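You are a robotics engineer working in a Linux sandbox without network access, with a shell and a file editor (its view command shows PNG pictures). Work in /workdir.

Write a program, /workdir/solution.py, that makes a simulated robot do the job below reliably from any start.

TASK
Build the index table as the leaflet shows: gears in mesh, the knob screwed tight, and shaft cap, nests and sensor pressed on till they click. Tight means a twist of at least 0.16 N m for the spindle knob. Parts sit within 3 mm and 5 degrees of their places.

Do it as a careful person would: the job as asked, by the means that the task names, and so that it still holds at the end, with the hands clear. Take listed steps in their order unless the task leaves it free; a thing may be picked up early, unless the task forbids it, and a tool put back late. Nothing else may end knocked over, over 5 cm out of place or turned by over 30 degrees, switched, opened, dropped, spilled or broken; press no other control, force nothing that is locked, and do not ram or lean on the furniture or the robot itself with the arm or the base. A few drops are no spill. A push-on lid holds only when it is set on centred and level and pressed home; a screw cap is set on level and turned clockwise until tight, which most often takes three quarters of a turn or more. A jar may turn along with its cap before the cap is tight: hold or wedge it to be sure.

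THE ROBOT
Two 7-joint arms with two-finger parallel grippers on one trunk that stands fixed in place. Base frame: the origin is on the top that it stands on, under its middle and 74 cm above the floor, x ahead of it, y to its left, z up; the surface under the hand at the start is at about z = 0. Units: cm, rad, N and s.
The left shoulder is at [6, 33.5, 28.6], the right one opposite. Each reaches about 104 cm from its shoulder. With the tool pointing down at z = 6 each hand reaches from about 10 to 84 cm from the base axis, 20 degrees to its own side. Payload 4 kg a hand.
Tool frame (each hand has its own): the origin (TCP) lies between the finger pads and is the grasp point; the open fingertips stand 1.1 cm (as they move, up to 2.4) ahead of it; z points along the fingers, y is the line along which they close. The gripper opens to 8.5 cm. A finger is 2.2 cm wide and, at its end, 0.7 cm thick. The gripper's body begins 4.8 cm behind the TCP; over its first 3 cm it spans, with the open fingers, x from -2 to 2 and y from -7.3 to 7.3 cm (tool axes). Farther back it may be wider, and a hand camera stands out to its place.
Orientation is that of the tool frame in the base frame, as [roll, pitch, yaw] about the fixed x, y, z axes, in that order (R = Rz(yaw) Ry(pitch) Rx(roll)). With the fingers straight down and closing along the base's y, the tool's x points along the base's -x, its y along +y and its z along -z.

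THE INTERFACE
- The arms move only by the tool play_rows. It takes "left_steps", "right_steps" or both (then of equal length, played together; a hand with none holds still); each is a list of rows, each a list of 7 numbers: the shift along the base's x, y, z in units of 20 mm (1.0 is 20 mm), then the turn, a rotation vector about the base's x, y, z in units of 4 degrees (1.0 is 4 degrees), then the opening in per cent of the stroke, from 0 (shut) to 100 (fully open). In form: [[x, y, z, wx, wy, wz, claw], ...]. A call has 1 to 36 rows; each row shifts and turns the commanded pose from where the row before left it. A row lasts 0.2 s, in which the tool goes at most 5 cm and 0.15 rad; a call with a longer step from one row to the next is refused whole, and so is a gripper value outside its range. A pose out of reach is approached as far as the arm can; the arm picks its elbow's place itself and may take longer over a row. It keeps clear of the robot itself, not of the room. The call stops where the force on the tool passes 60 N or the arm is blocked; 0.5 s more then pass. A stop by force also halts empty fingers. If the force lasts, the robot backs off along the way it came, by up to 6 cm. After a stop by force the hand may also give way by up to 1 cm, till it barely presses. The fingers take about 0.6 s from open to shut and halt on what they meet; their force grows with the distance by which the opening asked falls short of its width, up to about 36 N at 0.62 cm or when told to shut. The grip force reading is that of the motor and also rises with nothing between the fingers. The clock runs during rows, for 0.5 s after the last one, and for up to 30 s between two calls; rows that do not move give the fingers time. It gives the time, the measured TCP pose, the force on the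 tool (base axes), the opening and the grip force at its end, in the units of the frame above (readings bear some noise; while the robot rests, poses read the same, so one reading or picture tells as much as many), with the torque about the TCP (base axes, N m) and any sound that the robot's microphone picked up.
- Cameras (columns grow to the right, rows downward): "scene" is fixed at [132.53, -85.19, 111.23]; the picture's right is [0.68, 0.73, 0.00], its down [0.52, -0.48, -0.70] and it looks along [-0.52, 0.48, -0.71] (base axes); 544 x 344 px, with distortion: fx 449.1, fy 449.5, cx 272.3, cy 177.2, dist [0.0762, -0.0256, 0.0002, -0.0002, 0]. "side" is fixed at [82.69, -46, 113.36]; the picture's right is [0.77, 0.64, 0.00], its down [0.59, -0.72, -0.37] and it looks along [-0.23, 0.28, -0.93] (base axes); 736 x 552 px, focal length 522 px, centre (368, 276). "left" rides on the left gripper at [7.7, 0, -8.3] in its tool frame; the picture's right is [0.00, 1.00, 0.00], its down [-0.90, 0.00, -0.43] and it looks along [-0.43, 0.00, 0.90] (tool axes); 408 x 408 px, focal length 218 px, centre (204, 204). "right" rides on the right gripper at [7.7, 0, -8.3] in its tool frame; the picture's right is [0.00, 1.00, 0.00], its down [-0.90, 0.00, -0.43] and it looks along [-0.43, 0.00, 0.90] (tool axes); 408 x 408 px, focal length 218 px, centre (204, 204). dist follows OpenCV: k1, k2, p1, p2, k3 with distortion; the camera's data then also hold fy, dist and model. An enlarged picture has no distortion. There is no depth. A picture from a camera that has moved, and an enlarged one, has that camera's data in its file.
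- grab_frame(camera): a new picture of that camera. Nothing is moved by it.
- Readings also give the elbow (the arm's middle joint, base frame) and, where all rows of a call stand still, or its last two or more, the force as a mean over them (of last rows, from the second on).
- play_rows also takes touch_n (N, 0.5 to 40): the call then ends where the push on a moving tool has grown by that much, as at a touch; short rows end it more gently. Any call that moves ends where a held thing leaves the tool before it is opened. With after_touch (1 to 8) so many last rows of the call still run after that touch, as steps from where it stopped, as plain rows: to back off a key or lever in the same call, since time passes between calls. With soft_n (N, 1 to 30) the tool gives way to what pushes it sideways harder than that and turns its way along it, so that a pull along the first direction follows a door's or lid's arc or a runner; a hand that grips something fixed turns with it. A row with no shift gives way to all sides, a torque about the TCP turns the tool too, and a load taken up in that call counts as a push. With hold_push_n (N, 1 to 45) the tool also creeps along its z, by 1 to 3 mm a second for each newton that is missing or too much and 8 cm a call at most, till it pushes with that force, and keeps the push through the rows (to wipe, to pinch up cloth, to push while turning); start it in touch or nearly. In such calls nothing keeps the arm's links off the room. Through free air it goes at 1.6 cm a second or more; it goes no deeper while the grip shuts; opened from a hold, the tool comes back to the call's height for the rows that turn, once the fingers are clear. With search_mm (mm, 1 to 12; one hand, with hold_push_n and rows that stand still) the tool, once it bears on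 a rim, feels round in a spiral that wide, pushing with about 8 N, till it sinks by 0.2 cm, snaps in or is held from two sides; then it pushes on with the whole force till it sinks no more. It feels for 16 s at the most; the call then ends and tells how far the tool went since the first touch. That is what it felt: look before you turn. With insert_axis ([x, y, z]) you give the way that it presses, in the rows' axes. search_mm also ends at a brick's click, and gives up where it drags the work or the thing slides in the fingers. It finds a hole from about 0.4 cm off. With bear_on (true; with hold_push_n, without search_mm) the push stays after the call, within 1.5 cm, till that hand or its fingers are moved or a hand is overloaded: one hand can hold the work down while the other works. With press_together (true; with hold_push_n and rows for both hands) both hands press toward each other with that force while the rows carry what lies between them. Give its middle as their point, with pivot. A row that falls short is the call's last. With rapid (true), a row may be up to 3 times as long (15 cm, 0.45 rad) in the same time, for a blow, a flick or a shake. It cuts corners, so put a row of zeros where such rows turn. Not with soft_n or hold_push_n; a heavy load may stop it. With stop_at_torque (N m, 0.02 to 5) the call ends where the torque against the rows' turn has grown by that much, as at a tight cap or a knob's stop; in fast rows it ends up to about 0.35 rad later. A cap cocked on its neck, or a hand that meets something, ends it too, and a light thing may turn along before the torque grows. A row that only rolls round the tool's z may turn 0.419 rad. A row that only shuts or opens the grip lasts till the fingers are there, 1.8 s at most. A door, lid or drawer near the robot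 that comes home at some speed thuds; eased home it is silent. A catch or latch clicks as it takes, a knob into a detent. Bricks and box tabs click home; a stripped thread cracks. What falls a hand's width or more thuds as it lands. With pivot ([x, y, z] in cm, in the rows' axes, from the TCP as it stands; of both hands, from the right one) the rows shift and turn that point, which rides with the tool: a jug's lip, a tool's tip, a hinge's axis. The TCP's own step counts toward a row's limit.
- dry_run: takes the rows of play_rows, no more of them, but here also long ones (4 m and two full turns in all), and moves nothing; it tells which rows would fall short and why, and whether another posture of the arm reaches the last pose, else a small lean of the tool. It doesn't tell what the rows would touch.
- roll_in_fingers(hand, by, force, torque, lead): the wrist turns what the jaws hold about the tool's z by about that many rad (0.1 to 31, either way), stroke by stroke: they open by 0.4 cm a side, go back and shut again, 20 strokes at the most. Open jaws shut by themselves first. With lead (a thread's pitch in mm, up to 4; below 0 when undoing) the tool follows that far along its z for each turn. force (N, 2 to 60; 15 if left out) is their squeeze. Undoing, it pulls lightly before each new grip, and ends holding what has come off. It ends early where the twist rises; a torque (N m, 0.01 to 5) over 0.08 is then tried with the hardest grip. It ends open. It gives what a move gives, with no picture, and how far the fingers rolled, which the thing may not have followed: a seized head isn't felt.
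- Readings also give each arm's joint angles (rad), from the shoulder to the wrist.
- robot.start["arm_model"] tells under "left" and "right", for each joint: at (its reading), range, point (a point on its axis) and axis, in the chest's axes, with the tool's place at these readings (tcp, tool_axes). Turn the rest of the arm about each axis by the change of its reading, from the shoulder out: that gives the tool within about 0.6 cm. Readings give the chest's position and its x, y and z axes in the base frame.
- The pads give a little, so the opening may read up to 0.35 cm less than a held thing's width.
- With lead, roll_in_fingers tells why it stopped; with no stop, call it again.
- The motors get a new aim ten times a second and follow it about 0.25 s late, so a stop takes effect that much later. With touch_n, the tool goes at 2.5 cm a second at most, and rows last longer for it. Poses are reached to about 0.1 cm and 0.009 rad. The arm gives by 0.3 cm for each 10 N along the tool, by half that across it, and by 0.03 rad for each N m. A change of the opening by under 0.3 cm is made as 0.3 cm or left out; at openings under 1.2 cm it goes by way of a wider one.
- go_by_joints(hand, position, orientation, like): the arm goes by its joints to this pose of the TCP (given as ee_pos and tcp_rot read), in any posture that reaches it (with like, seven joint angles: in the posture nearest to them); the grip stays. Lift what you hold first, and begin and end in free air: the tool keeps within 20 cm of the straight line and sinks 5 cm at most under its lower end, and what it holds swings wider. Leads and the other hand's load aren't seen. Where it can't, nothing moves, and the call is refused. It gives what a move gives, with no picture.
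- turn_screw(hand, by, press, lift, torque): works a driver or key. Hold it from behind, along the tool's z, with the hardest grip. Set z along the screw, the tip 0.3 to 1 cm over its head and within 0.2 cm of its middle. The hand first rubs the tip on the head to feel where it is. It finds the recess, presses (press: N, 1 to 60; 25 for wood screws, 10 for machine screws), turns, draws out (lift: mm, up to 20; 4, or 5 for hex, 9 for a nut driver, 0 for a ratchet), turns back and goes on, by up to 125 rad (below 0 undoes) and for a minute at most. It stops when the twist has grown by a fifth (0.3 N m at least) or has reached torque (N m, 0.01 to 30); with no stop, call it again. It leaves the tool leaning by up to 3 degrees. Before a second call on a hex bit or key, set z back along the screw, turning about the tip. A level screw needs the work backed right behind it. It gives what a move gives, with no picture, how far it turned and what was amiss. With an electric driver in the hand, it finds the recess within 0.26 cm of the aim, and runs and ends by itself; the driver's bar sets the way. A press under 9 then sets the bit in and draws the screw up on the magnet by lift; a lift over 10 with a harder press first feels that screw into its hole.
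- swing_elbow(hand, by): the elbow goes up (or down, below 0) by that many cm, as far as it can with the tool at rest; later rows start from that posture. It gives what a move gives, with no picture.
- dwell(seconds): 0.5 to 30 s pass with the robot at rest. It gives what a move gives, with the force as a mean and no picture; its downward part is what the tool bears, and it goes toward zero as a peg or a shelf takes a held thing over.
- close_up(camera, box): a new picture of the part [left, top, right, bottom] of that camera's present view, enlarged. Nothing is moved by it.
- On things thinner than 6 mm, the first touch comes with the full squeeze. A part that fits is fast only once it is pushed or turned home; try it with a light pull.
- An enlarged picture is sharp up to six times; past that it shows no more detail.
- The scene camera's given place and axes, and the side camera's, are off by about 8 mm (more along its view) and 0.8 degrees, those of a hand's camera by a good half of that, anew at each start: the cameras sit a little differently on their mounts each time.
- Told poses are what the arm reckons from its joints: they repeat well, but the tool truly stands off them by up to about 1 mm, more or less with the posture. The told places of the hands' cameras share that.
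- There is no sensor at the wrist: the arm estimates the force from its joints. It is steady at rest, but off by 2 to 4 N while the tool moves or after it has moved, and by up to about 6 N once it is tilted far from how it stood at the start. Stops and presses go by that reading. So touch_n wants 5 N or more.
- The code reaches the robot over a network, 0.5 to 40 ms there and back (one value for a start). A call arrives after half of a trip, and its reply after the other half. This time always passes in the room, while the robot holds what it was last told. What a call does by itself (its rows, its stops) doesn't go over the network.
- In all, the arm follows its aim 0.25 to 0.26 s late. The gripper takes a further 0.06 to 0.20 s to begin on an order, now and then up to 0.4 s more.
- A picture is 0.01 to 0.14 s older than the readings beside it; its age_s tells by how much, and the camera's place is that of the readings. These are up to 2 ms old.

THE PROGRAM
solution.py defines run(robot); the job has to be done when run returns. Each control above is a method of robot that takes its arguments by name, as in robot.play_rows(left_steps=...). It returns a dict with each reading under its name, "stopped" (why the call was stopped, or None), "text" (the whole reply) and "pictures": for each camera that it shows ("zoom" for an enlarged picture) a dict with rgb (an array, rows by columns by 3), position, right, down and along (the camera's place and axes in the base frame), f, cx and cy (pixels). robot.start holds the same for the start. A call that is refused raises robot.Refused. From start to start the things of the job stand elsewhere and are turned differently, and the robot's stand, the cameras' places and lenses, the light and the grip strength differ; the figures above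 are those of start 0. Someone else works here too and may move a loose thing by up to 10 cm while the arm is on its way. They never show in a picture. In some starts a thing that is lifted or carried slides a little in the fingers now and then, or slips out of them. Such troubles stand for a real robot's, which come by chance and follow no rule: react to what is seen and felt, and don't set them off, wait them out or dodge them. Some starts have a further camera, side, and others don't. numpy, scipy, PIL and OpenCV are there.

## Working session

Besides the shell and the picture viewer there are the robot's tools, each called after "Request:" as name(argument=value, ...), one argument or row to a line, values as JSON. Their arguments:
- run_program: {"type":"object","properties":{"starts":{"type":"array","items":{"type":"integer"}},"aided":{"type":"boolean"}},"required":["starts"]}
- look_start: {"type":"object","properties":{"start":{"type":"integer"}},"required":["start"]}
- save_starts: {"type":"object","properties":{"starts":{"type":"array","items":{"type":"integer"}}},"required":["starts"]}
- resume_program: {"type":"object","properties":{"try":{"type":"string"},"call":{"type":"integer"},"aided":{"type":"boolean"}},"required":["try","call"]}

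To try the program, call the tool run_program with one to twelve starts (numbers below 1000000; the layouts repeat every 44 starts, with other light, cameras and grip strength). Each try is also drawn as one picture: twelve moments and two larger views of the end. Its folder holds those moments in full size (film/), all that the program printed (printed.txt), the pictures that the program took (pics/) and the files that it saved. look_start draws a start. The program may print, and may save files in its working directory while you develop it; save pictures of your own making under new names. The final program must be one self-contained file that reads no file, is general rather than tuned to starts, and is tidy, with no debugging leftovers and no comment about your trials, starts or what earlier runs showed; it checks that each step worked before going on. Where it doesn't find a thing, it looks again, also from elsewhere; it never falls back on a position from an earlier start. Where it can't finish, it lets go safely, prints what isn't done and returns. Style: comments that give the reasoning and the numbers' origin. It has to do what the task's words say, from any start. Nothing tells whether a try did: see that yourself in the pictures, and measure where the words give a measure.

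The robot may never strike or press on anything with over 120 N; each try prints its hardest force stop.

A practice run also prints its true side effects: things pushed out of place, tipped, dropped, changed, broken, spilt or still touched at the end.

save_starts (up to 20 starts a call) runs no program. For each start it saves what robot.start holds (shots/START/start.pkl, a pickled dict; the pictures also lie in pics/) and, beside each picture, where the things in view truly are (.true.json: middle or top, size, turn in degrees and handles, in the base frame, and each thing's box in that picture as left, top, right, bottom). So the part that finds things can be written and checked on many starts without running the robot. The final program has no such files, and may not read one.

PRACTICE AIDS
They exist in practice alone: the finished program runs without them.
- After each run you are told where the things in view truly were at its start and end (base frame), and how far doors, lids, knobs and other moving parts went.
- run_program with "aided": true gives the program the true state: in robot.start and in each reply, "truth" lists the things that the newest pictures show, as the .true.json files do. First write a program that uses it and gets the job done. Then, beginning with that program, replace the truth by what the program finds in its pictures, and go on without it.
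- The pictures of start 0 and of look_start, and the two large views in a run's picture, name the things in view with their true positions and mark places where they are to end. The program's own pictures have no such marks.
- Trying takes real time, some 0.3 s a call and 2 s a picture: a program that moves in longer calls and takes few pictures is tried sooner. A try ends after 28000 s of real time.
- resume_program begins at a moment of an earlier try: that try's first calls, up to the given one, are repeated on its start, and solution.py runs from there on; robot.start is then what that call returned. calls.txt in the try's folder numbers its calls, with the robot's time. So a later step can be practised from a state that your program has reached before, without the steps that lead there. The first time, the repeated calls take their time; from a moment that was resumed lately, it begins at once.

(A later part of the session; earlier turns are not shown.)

Request:
run_program(
  starts=[194,195,196,197,198,199,200,201,202,203,204,205],
  aided=false,
)

```text
start 194: the program ran to its end; ended at 754 s after 324 calls; force stops 0; side effects: none; picture: runs/028_start194/film.png
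truly, at the start (base frame, cm): bearing middle [17.3, -26.3, 0.5], turned -65.0 degrees; large gear middle [59.7, -34.9, 2.6], turned 76.0 degrees; small gear middle [50.9, -48.6, 0.7], turned 30.0 degrees; index disc middle [17.9, 13.1, 1.2], turned -65.0 degrees; collar middle [41.5, -12.4, 0.5], turned -143.0 degrees; shaft cap middle [42.4, -44.1, 0.7], turned -60.0 degrees; spindle knob middle [33.9, -45.7, 1.0], turned 11.0 degrees; position sensor middle [49.5, -28.5, 2.3], turned -131.0 degrees; workpiece nest middle [34.1, 0.2, 0.9], turned 152.0 degrees; workpiece nest middle [6.9, -9.5, 0.9], turned 109.0 degrees; workpiece nest middle [9.8, -23.0, 0.9], turned 160.0 degrees; workpiece nest middle [21.4, -6.9, 0.9], turned -87.0 degrees; leaflet middle [59.6, -5.7, 13.3], turned -44.0 degrees
truly, at the end (base frame, cm): bearing middle [33.2, -20.5, 3.5], turned 124.0 degrees; large gear middle [33.2, -20.5, 6.6], turned 138.0 degrees; small gear middle [38.4, -25.7, 4.5], turned -5.0 degrees; index disc middle [33.2, -20.5, 8.2], turned -135.0 degrees; collar middle [33.2, -20.5, 9.8], turned -148.0 degrees; shaft cap middle [38.4, -25.7, 6.0], turned -30.0 degrees; spindle knob middle [33.2, -20.5, 11.5], turned 59.0 degrees; position sensor middle [23.7, -19.4, 5.9], turned 48.0 degrees; workpiece nest middle [37.0, -24.2, 8.7], turned 142.0 degrees; workpiece nest middle [29.5, -16.7, 8.7], turned 137.0 degrees; workpiece nest middle [29.5, -24.2, 8.7], turned -7.0 degrees; workpiece nest middle [36.9, -16.7, 8.7], turned -162.0 degrees; leaflet middle [59.6, -5.7, 13.3], turned -44.0 degrees
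The index table is built.

start 195: the program ran to its end; ended at 729 s after 308 calls; force stops 0; side effects: none; picture: runs/028_start195/film.png
truly, at the start (base frame, cm): bearing middle [41.5, -38.1, 0.5], turned 0.0 degrees; large gear middle [61.2, -36.8, 2.6], turned 170.0 degrees; small gear middle [60.6, -53.0, 0.7], turned 38.0 degrees; index disc middle [20.9, 3.7, 1.2], turned 148.0 degrees; collar middle [38.7, -44.4, 0.5], turned 167.0 degrees; shaft cap middle [22.7, -23.9, 0.7], turned -69.0 degrees; spindle knob middle [25.8, -52.1, 1.0], turned 30.0 degrees; position sensor middle [48.0, -45.4, 2.3], turned 152.0 degrees; workpiece nest middle [11.4, -8.5, 0.9], turned -33.0 degrees; workpiece nest middle [10.6, 13.9, 0.9], turned 112.0 degrees; workpiece nest middle [7.7, -19.2, 0.9], turned -34.0 degrees; workpiece nest middle [19.3, -33.9, 0.9], turned 56.0 degrees; leaflet middle [58.6, -5.5, 13.3], turned -47.0 degrees
truly, at the end (base frame, cm): bearing middle [33.2, -20.5, 3.5], turned 94.0 degrees; large gear middle [33.2, -20.5, 6.6], turned -136.0 degrees; small gear middle [38.4, -25.7, 4.5], turned 8.0 degrees; index disc middle [33.1, -20.5, 8.2], turned 135.0 degrees; collar middle [33.2, -20.5, 9.8], turned -142.0 degrees; shaft cap middle [38.4, -25.7, 6.0], turned 5.0 degrees; spindle knob middle [33.2, -20.5, 11.5], turned 98.0 degrees; position sensor middle [23.7, -19.4, 5.9], turned -35.0 degrees; workpiece nest middle [29.4, -24.2, 8.7], turned -51.0 degrees; workpiece nest middle [29.4, -16.8, 8.7], turned 52.0 degrees; workpiece nest middle [36.9, -24.3, 8.7], turned -139.0 degrees; workpiece nest middle [36.9, -16.8, 8.7], turned -39.0 degrees; leaflet middle [58.6, -5.5, 13.3], turned -47.0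 degrees
The index table is built.

start 196: the program ran to its end; ended at 739 s after 307 calls; force stops 0; side effects: none; picture: runs/028_start196/film.png
truly, at the start (base frame, cm): bearing middle [44.7, 13.8, 0.5], turned 128.0 degrees; large gear middle [13.4, -13.8, 2.6], turned 169.0 degrees; small gear middle [-0.5, -9.6, 0.7], turned -131.0 degrees; index disc middle [55.8, 35.0, 1.2], turned -121.0 degrees; collar middle [29.0, 7.2, 0.5], turned -64.0 degrees; shaft cap middle [17.9, 9.2, 0.7], turned -67.0 degrees; spindle knob middle [11.1, 7.4, 1.0], turned 57.0 degrees; position sensor middle [29.4, -1.4, 2.3], turned -121.0 degrees; workpiece nest middle [46.1, 50.8, 0.9], turned 40.0 degrees; workpiece nest middle [32.6, 39.9, 0.9], turned 169.0 degrees; workpiece nest middle [59.6, 50.2, 0.9], turned -163.0 degrees; workpiece nest middle [73.4, 40.9, 0.9], turned -28.0 degrees; leaflet middle [54.0, -0.3, 13.3], turned -128.0 degrees
truly, at the end (base frame, cm): bearing middle [36.0, 23.4, 3.5], turned 148.0 degrees; large gear middle [36.0, 23.3, 6.6], turned -135.0 degrees; small gear middle [30.9, 18.2, 4.5], turned 21.0 degrees; index disc middle [36.0, 23.4, 8.2], turned -135.0 degrees; collar middle [36.0, 23.3, 9.8], turned 30.0 degrees; shaft cap middle [30.9, 18.2, 6.0], turned -86.0 degrees; spindle knob middle [36.1, 23.3, 11.5], turned 43.0 degrees; position sensor middle [37.1, 32.9, 5.9], turned 14.0 degrees; workpiece nest middle [39.8, 27.1, 8.7], turned 22.0 degrees; workpiece nest middle [39.8, 19.6, 8.7], turned 169.0 degrees; workpiece nest middle [32.3, 27.1, 8.7], turned 168.0 degrees; workpiece nest middle [32.3, 19.6, 8.7], turned -25.0 degrees
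Note: the fingers didn't get the bearing.
Note: the large gear has to be taken another way.
The index table is built.

start 197: the program ran to its end; ended at 731 s after 303 calls; force stops 0; side effects: none; picture: runs/028_start197/film.png
truly, at the start (base frame, cm): bearing middle [35.2, -11.3, 0.5], turned 89.0 degrees; large gear middle [17.5, -16.6, 2.6], turned -3.0 degrees; small gear middle [22.7, 24.3, 0.7], turned -74.0 degrees; index disc middle [54.4, 38.1, 1.2], turned -139.0 degrees; collar middle [27.1, 6.7, 0.5], turned 108.0 degrees; shaft cap middle [20.7, 9.9, 0.7], turned -154.0 degrees; spindle knob middle [31.9, 2.9, 1.0], turned -112.0 degrees; position sensor middle [14.9, -0.1, 2.3], turned 142.0 degrees; workpiece nest middle [69.5, 45.7, 0.9], turned -83.0 degrees; workpiece nest middle [21.4, 33.2, 0.9], turned 102.0 degrees; workpiece nest middle [73.4, 52.9, 0.9], turned -133.0 degrees; workpiece nest middle [42.7, 61.7, 0.9], turned 37.0 degrees; leaflet middle [58.3, 2.6, 13.3], turned -134.0 degrees
truly, at the end (base frame, cm): bearing middle [36.1, 23.3, 3.5], turned 178.0 degrees; large gear middle [36.0, 23.3, 6.6], turned 43.0 degrees; small gear middle [30.8, 18.2, 4.5], turned -157.0 degrees; index disc middle [36.0, 23.3, 8.2], turned -136.0 degrees; collar middle [36.0, 23.3, 9.8], turned -176.0 degrees; shaft cap middle [30.9, 18.2, 6.0], turned -161.0 degrees; spindle knob middle [36.1, 23.3, 11.5], turned -52.0 degrees; position sensor middle [37.1, 32.9, 5.9], turned -113.0 degrees; workpiece nest middle [39.7, 19.4, 8.7], turned -122.0 degrees; workpiece nest middle [32.4, 27.1, 8.7], turned 102.0 degrees; workpiece nest middle [39.9, 26.9, 8.7], turned -138.0 degrees; workpiece nest middle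 [32.2, 19.6, 8.7], turned 4.0 degrees
Note: the nest has to be taken another way.
The index table is built.

start 198: the program ran to its end; ended at 823 s after 354 calls; force stops 0; side effects: none; picture: runs/028_start198/film.png
truly, at the start (base frame, cm): bearing middle [16.5, -12.1, 0.5], turned 128.0 degrees; large gear middle [64.6, -36.4, 2.6], turned 96.0 degrees; small gear middle [44.8, -46.6, 0.7], turned 103.0 degrees; index disc middle [24.9, 0.0, 1.2], turned -39.0 degrees; collar middle [27.6, -38.7, 0.5], turned 25.0 degrees; shaft cap middle [51.0, -52.9, 0.7], turned 26.0 degrees; spindle knob middle [44.0, -35.0, 1.0], turned 57.0 degrees; position sensor middle [48.6, -25.1, 2.3], turned 110.0 degrees; workpiece nest middle [7.0, 20.0, 0.9], turned 40.0 degrees; workpiece nest middle [11.8, -23.3, 0.9], turned -158.0 degrees; workpiece nest middle [1.5, 12.1, 0.9], turned 122.0 degrees; workpiece nest middle [5.1, -12.6, 0.9], turned -100.0 degrees; leaflet middle [54.9, 2.3, 13.3], turned -49.0 degrees
truly, at the end (base frame, cm): bearing middle [33.3, -20.5, 3.5], turned 139.0 degrees; large gear middle [33.2, -20.5, 6.6], turned 136.0 degrees; small gear middle [38.4, -25.7, 4.5], turned 103.0 degrees; index disc middle [33.2, -20.4, 8.2], turned -45.0 degrees; collar middle [33.3, -20.5, 9.8], turned -50.0 degrees; shaft cap middle [38.4, -25.7, 6.0], turned 64.0 degrees; spindle knob middle [33.2, -20.5, 11.5], turned 130.0 degrees; position sensor middle [23.7, -19.4, 5.9], turned -54.0 degrees; workpiece nest middle [29.5, -16.7, 8.7], turned 72.0 degrees; workpiece nest middle [29.5, -24.2, 8.7], turned 59.0 degrees; workpiece nest middle [37.0, -24.1, 8.7], turned 17.0 degrees; workpiece nest middle [37.0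, -16.6, 8.7], turned -90.0 degrees; leaflet middle [54.9, 2.3, 13.3], turned -49.0 degrees
Note: the fingers didn't get the small gear.
The index table is built.

start 199: the program ran to its end; ended at 777 s after 339 calls; force stops 0; side effects: none; picture: runs/028_start199/film.png
truly, at the start (base frame, cm): bearing middle [36.2, -15.6, 0.5], turned 93.0 degrees; large gear middle [51.4, -7.6, 2.6], turned 106.0 degrees; small gear middle [27.2, -5.2, 0.7], turned 175.0 degrees; index disc middle [35.1, 49.0, 1.2], turned -93.0 degrees; collar middle [17.8, -19.1, 0.5], turned -101.0 degrees; shaft cap middle [14.5, 2.9, 0.7], turned 82.0 degrees; spindle knob middle [19.9, -2.6, 1.0], turned 114.0 degrees; position sensor middle [35.1, -29.9, 2.3], turned 31.0 degrees; workpiece nest middle [6.3, 48.7, 0.9], turned -103.0 degrees; workpiece nest middle [16.9, 32.1, 0.9], turned 93.0 degrees; workpiece nest middle [16.1, 51.8, 0.9], turned 37.0 degrees; workpiece nest middle [25.5, 61.2, 0.9], turned -11.0 degrees; leaflet middle [56.2, 25.5, 13.3], turned -92.0 degrees
truly, at the end (base frame, cm): bearing middle [29.0, 22.0, 3.5], turned 130.0 degrees; large gear middle [29.0, 22.0, 6.6], turned 89.0 degrees; small gear middle [29.0, 14.6, 4.5], turned 143.0 degrees; index disc middle [29.0, 22.0, 8.2], turned 179.0 degrees; collar middle [29.0, 22.0, 9.8], turned -57.0 degrees; shaft cap middle [29.0, 14.7, 6.0], turned 89.0 degrees; spindle knob middle [29.0, 22.0, 11.5], turned 163.0 degrees; position sensor middle [23.0, 29.5, 5.9], turned 143.0 degrees; workpiece nest middle [28.9, 16.7, 8.7], turned 105.0 degrees; workpiece nest middle [34.3, 22.0, 8.7], turned 161.0 degrees; workpiece nest middle [23.7, 22.1, 8.7], turned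 -129.0 degrees; workpiece nest middle [29.1, 27.3, 8.7], turned -116.0 degrees
Note: the fingers didn't get the shaft cap.
The index table is built.

start 200: the program ran to its end; ended at 775 s after 339 calls; force stops 0; side effects: none; picture: runs/028_start200/film.png
truly, at the start (base frame, cm): bearing middle [75.2, -2.3, 0.5], turned -174.0 degrees; large gear middle [91.6, -5.5, 2.6], turned 61.0 degrees; small gear middle [54.6, 6.6, 0.7], turned -136.0 degrees; index disc middle [29.4, 2.3, 1.2], turned 111.0 degrees; collar middle [73.6, -18.1, 0.5], turned 95.0 degrees; shaft cap middle [79.9, 8.0, 0.7], turned 157.0 degrees; spindle knob middle [67.5, 6.1, 1.0], turned -141.0 degrees; position sensor middle [75.0, -27.7, 2.3], turned 137.0 degrees; workpiece nest middle [18.7, -24.1, 0.9], turned -64.0 degrees; workpiece nest middle [21.2, -13.3, 0.9], turned 15.0 degrees; workpiece nest middle [35.4, -32.9, 0.9], turned -65.0 degrees; workpiece nest middle [12.5, 11.1, 0.9], turned 169.0 degrees; leaflet middle [57.0, 26.6, 13.3], turned -3.0 degrees
truly, at the end (base frame, cm): bearing middle [53.0, -6.0, 3.5], turned -169.0 degrees; large gear middle [53.0, -6.1, 6.6], turned 1.0 degrees; small gear middle [60.3, -6.0, 4.5], turned -106.0 degrees; index disc middle [53.0, -6.1, 8.2], turned 91.0 degrees; collar middle [53.0, -6.0, 9.8], turned 108.0 degrees; shaft cap middle [60.3, -6.0, 6.0], turned 134.0 degrees; spindle knob middle [53.0, -6.0, 11.5], turned 155.0 degrees; position sensor middle [45.5, -12.0, 5.9], turned 168.0 degrees; workpiece nest middle [52.8, -0.8, 8.7], turned -48.0 degrees; workpiece nest middle [47.7, -6.2, 8.7], turned 53.0 degrees; workpiece nest middle [58.3, -6.0, 8.7], turned -35.0 degrees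; workpiece nest middle [53.1, -11.4, 8.7], turned 139.0 degrees; leaflet middle [57.0, 26.6, 13.3], turned -3.0 degrees
Note: the large gear has to be taken another way.
The index table is built.

start 201: the program ran to its end; ended at 1025 s after 435 calls; force stops 0; side effects: none; picture: runs/028_start201/film.png
truly, at the start (base frame, cm): bearing middle [35.1, 5.5, 0.5], turned -82.0 degrees; large gear middle [20.6, -13.1, 2.6], turned 145.0 degrees; small gear middle [27.3, -31.2, 0.7], turned -172.0 degrees; index disc middle [21.9, 36.0, 1.2], turned -88.0 degrees; collar middle [7.9, -24.0, 0.5], turned -64.0 degrees; shaft cap middle [36.0, -4.5, 0.7], turned 169.0 degrees; spindle knob middle [14.6, -27.0, 1.0], turned 148.0 degrees; position sensor middle [13.0, -1.9, 2.3], turned -11.0 degrees; workpiece nest middle [33.9, 37.7, 0.9], turned -7.0 degrees; workpiece nest middle [3.7, 14.9, 0.9], turned -81.0 degrees; workpiece nest middle [33.9, 24.8, 0.9], turned -22.0 degrees; workpiece nest middle [-3.7, 33.8, 0.9], turned -138.0 degrees; leaflet middle [51.4, 5.6, 13.3], turned -93.0 degrees
truly, at the end (base frame, cm): bearing middle [19.0, 12.0, 3.5], turned -22.0 degrees; large gear middle [19.0, 12.0, 6.6], turned -179.0 degrees; small gear middle [19.0, 4.6, 4.5], turned 164.0 degrees; index disc middle [19.0, 12.0, 8.2], turned -89.0 degrees; collar middle [19.0, 12.0, 9.8], turned -33.0 degrees; shaft cap middle [19.0, 4.7, 6.0], turned -161.0 degrees; spindle knob middle [19.0, 12.0, 11.5], turned 113.0 degrees; position sensor middle [13.0, 19.5, 5.9], turned -41.0 degrees; workpiece nest middle [13.7, 11.9, 8.7], turned -65.0 degrees; workpiece nest middle [18.9, 17.3, 8.7], turned -155.0 degrees; workpiece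 nest middle [24.3, 12.2, 8.7], turned -51.0 degrees; workpiece nest middle [19.1, 6.7, 8.7], turned -41.0 degrees
Note: the shaft cap can't be made out in the fingers.
Note: the collar can't be made out in the fingers.
Note: the left arm finds no free way.
The index table is built.

start 202: the program ran to its end; ended at 750 s after 307 calls; force stops 0; side effects: none; picture: runs/028_start202/film.png
truly, at the start (base frame, cm): bearing middle [42.9, 8.1, 0.5], turned 79.0 degrees; large gear middle [38.4, -14.5, 2.6], turned 48.0 degrees; small gear middle [8.7, 22.5, 0.7], turned -60.0 degrees; index disc middle [36.2, 42.6, 1.2], turned -117.0 degrees; collar middle [35.2, 2.8, 0.5], turned 133.0 degrees; shaft cap middle [25.9, -23.5, 0.7], turned 105.0 degrees; spindle knob middle [15.4, -18.9, 1.0], turned -73.0 degrees; position sensor middle [23.8, -6.6, 2.3], turned -70.0 degrees; workpiece nest middle [16.7, 15.8, 0.9], turned -76.0 degrees; workpiece nest middle [15.8, 43.5, 0.9], turned 69.0 degrees; workpiece nest middle [18.1, 63.4, 0.9], turned -94.0 degrees; workpiece nest middle [32.9, 63.6, 0.9], turned -112.0 degrees; leaflet middle [60.4, 14.8, 13.3], turned -86.0 degrees
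truly, at the end (base frame, cm): bearing middle [29.1, 22.0, 3.5], turned 110.0 degrees; large gear middle [29.0, 22.0, 6.6], turned 92.0 degrees; small gear middle [29.0, 14.6, 4.5], turned 90.0 degrees; index disc middle [28.9, 22.0, 8.2], turned -178.0 degrees; collar middle [29.0, 22.0, 9.8], turned 163.0 degrees; shaft cap middle [29.0, 14.7, 6.0], turned 134.0 degrees; spindle knob middle [29.0, 22.0, 11.5], turned -47.0 degrees; position sensor middle [23.0, 29.5, 5.9], turned -3.0 degrees; workpiece nest middle [23.6, 21.8, 8.7], turned -36.0 degrees; workpiece nest middle [34.2, 22.1, 8.7], turned -22.0 degrees; workpiece nest middle [29.1, 16.7, 8.7], turned 145.0 degrees; workpiece nest middle [28.8, 27.3, 8.7], turned 153.0 degrees
The index table is built.

start 203: the program ran to its end; ended at 889 s after 421 calls; force stops 0; side effects: none; picture: runs/028_start203/film.png
truly, at the start (base frame, cm): bearing middle [76.8, -11.3, 0.5], turned 8.0 degrees; large gear middle [94.6, -7.8, 2.6], turned -163.0 degrees; small gear middle [75.3, 6.0, 0.7], turned -58.0 degrees; index disc middle [34.6, 2.4, 1.2], turned 151.0 degrees; collar middle [53.3, 6.9, 0.5], turned 71.0 degrees; shaft cap middle [69.9, 6.5, 0.7], turned 92.0 degrees; spindle knob middle [62.6, -18.1, 1.0], turned -93.0 degrees; position sensor middle [74.3, -20.3, 2.3], turned 70.0 degrees; workpiece nest middle [48.2, -22.7, 0.9], turned 94.0 degrees; workpiece nest middle [35.9, -28.7, 0.9], turned 146.0 degrees; workpiece nest middle [39.2, -14.4, 0.9], turned -48.0 degrees; workpiece nest middle [25.3, -22.2, 0.9], turned 152.0 degrees; leaflet middle [51.2, 26.8, 13.3], turned 2.0 degrees
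truly, at the end (base frame, cm): bearing middle [53.0, -6.0, 3.5], turned 20.0 degrees; large gear middle [53.0, -6.0, 6.6], turned -178.0 degrees; small gear middle [60.3, -6.0, 4.5], turned -30.0 degrees; index disc middle [53.0, -6.0, 8.2], turned 180.0 degrees; collar middle [53.0, -6.0, 9.8], turned 77.0 degrees; shaft cap middle [60.3, -6.0, 6.0], turned 55.0 degrees; spindle knob middle [53.0, -6.0, 11.5], turned -163.0 degrees; position sensor middle [45.5, -12.0, 5.9], turned 101.0 degrees; workpiece nest middle [53.0, -11.3, 8.7], turned 138.0 degrees; workpiece nest middle [58.3, -6.0, 8.7], turned 167.0 degrees; workpiece nest middle [53.0, -0.7, 8.7], turned -18.0 degrees; workpiece nest middle [47.7, -6.0, 8.7], turned -179.0 degrees; leaflet middle [51.2, 26.8, 13.3], turned 2.0 degrees
Note: the right hand was stopped on its way up.
Note: the left hand was stopped on its way up.
Note: the left arm was stopped on its way: stopped (left hand): the held thing left the tool; the commanded pose is now the measured one.
Note: the index disc didn't get down to the bench.
Note: the spindle knob sits askew in the fingers.
Note: the fingers didn't get the nest.
The index table is built.

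start 204: the program ran to its end; ended at 813 s after 340 calls; force stops 0; side effects: none; picture: runs/028_start204/film.png
truly, at the start (base frame, cm): bearing middle [21.8, -40.4, 0.5], turned 173.0 degrees; large gear middle [55.8, -35.9, 2.6], turned -100.0 degrees; small gear middle [21.4, -26.0, 0.7], turned 77.0 degrees; index disc middle [23.4, 1.2, 1.2], turned -129.0 degrees; collar middle [53.4, -22.0, 0.5], turned -116.0 degrees; shaft cap middle [45.8, -43.4, 0.7], turned -104.0 degrees; spindle knob middle [70.9, -42.6, 1.0], turned 40.0 degrees; position sensor middle [56.2, -54.9, 2.3], turned 127.0 degrees; workpiece nest middle [14.2, 9.7, 0.9], turned -79.0 degrees; workpiece nest middle [6.5, -14.2, 0.9], turned -39.0 degrees; workpiece nest middle [13.9, -9.2, 0.9], turned 177.0 degrees; workpiece nest middle [8.8, 4.5, 0.9], turned 35.0 degrees; leaflet middle [56.1, 0.2, 13.3], turned -37.0 degrees
truly, at the end (base frame, cm): bearing middle [33.3, -20.5, 3.5], turned -148.0 degrees; large gear middle [33.3, -20.5, 6.6], turned -42.0 degrees; small gear middle [38.4, -25.7, 4.5], turned -32.0 degrees; index disc middle [33.3, -20.5, 8.2], turned -135.0 degrees; collar middle [33.2, -20.5, 9.8], turned -72.0 degrees; shaft cap middle [38.4, -25.7, 6.0], turned -74.0 degrees; spindle knob middle [33.2, -20.5, 11.5], turned 73.0 degrees; position sensor middle [23.7, -19.4, 5.9], turned -53.0 degrees; workpiece nest middle [37.0, -24.3, 8.7], turned -162.0 degrees; workpiece nest middle [29.5, -16.7, 8.7], turned -78.0 degrees; workpiece nest middle [37.0, -16.8, 8.7], turned 163.0 degrees; workpiece nest middle [29.5, -24.2, 8.7], turned -3.0 degrees; leaflet middle [56.1, 0.2, 13.3], turned -37.0 degrees
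The index table is built.

start 205: the program ran to its end; ended at 741 s after 311 calls; force stops 0; side effects: none; picture: runs/028_start205/film.png
truly, at the start (base frame, cm): bearing middle [36.8, 0.6, 0.5], turned 115.0 degrees; large gear middle [21.5, -3.4, 2.6], turned 152.0 degrees; small gear middle [14.9, -19.9, 0.7], turned 66.0 degrees; index disc middle [58.0, 38.7, 1.2], turned -52.0 degrees; collar middle [28.1, 5.2, 0.5], turned 153.0 degrees; shaft cap middle [5.0, 14.4, 0.7], turned -126.0 degrees; spindle knob middle [17.3, 20.2, 1.0], turned -48.0 degrees; position sensor middle [7.1, 24.2, 2.3], turned 29.0 degrees; workpiece nest middle [55.2, 60.2, 0.9], turned -105.0 degrees; workpiece nest middle [49.4, 17.8, 0.9], turned -67.0 degrees; workpiece nest middle [73.9, 45.3, 0.9], turned 140.0 degrees; workpiece nest middle [29.5, 41.5, 0.9], turned -1.0 degrees; leaflet middle [54.5, -3.9, 13.3], turned -131.0 degrees
truly, at the end (base frame, cm): bearing middle [36.1, 23.3, 3.5], turned -179.0 degrees; large gear middle [36.0, 23.3, 6.6], turned -137.0 degrees; small gear middle [30.8, 18.2, 4.5], turned 152.0 degrees; index disc middle [36.0, 23.3, 8.2], turned -46.0 degrees; collar middle [36.1, 23.3, 9.8], turned -106.0 degrees; shaft cap middle [30.9, 18.2, 6.0], turned 143.0 degrees; spindle knob middle [36.1, 23.3, 11.5], turned -6.0 degrees; position sensor middle [37.1, 32.9, 5.9], turned 116.0 degrees; workpiece nest middle [32.2, 19.7, 8.7], turned -128.0 degrees; workpiece nest middle [32.3, 27.2, 8.7], turned 68.0 degrees; workpiece nest middle [39.7, 19.5, 8.7], turned 108.0 degrees; workpiece nest middle [39.8, 27.0, 8.7], turned -24.0 degrees
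The index table is built.
```

```bash
cd /workdir; ls runs/028_start203; cat runs/028_start203/printed.txt; echo; head -c 3000 runs/028_start203/calls.txt; for i in runs/028_*; do echo $i; grep -i -E "click|thud|crack" $i/calls.txt | wc -l; done
```

```text
calls.txt
film
film.png
pics
printed.txt
solution.py
Note: the right hand was stopped on its way up.
Note: the left hand was stopped on its way up.
Note: the left arm was stopped on its way: stopped (left hand): the held thing left the tool; the commanded pose is now the measured one.
Note: the index disc didn't get down to the bench.
Note: the spindle knob sits askew in the fingers.
Note: the fingers didn't get the nest.
The index table is built.

1 15.1 s go_by_joints
2 17.5 s go_by_joints
3 17.6 s close_up
4 18.4 s close_up
5 25.7 s go_by_joints
6 25.7 s close_up
7 26.6 s close_up
8 33.7 s go_by_joints
9 33.8 s close_up
10 34.7 s close_up
11 36.2 s go_by_joints
12 36.3 s close_up
13 37.0 s close_up
14 44.0 s go_by_joints
15 47.9 s go_by_joints
16 51.8 s go_by_joints
17 51.8 s close_up
18 52.7 s close_up
19 60.0 s go_by_joints
20 60.0 s close_up
21 60.8 s close_up
22 68.1 s go_by_joints
23 68.1 s close_up
24 68.8 s close_up
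25 70.3 s go_by_joints
26 70.3 s close_up
27 71.1 s close_up
28 71.3 s grab_frame
29 71.6 s close_up
30 71.8 s close_up
31 72.2 s close_up
32 72.4 s close_up
33 72.7 s close_up
34 72.9 s close_up
35 73.2 s close_up
36 73.3 s close_up
37 73.5 s close_up
38 77.5 s go_by_joints
39 77.5 s grab_frame
40 77.7 s close_up
41 78.0 s close_up
42 81.5 s go_by_joints
43 84.4 s go_by_joints
44 84.4 s grab_frame
45 84.7 s close_up
46 88.0 s go_by_joints
47 88.0 s grab_frame
48 88.3 s close_up
49 93.4 s go_by_joints
50 93.4 s grab_frame
51 93.6 s close_up
52 95.2 s play_rows
53 96.7 s go_by_joints
54 96.7 s grab_frame
55 96.9 s close_up
56 101.4 s play_rows
57 102.8 s play_rows
58 104.3 s play_rows
59 106.0 s go_by_joints
60 107.5 s go_by_joints
61 110.8 s play_rows
62 113.7 s play_rows
63 114.6 s play_rows
64 116.2 s play_rows
65 117.0 s play_rows
66 118.7 s go_by_joints
67 118.7 s grab_frame
68 118.9 s close_up
69 123.1 s play_rows
70 124.8 s play_rows
71 126.3 s play_rows
72 128.2 s go_by_joints
73 130.0 s play_rows
74 130.0 s close_up
75 131.9 s play_rows
76 138.3 s play_rows
77 139.2 s play_rows
78 140.9 s play_rows
79 141.0 s close_up
80 143.0 s play_rows
81 146.7 s go_by_joints
82 146.7 s grab_frame
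83 146.9 s close_up
84 152.4 s play_rows
85 153.5 s play_rows
86 155.3 s play_rows
87 156.4 s dwell
88 157.5 s play_rows
89 158.2 s play_rows
90 158.3 s grab_frame
91 158.4 s close_up
92 160.2 s play_rows
93 161.6 s go_by_joints
94 161.6 s grab_frame
95 161.9 s close_up
96 162.0 s close_up
97 167.3 s play_rows
98 168.2 s play_rows
99 169.9 s play_rows
100 174.3 s go_by_joints
101 176.9 s go_by_joints
102 180.3 s play_rows
103 183.2 s play_rows
104 184.1 s play_rows
105 185.6 s play_rows
106 186.5 s play_rows
107 191.8 s go_by_joints
108 191.8 s grab_frame
109 192.1 s close_up
110 196.4 s play_rows
111 198.0 s play_rows
112 199.5 s play_rows
113 201.7 s go_by_joints
114 203.6 s go_by_joints
115 206.1 s play_rows
116 206.1 s close_up
117 208.6 s play_rows
118 216.3 s play_rows
119 217.2 s play_rows
120 219.3 s play_rows
121 219.3 s close_up
122 219.5 s close_up
123 222.8 s go_by_joints
124 225.6 s go_by_joints
125 226.7 s play_rows
126 231.3 s go_by_joints
127 231.3 s grab_frame
128 231.6 s close_up
129 235.8 s play_rows
130 237.3 s play_rows
131 238.6 s play_rows
132 239.6 s dwell
133 240.7 s play_rows
134 241.5 s play_rows
135 241.5 s grab_frame
136 241.8 s close_up
137 242.9 s play_rows
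138 243.7 s go_by_joints
139 243.7 s grab_frame
140 243.9 s close_up
141 248.4 s play_rows
142 runs/028_start194
0
runs/028_start195
0
runs/028_start196
0
runs/028_start197
0
runs/028_start198
0
runs/028_start199
0
runs/028_start200
0
runs/028_start201
0
runs/028_start202
0
runs/028_start203
0
runs/028_start204
0
runs/028_start205
0
```

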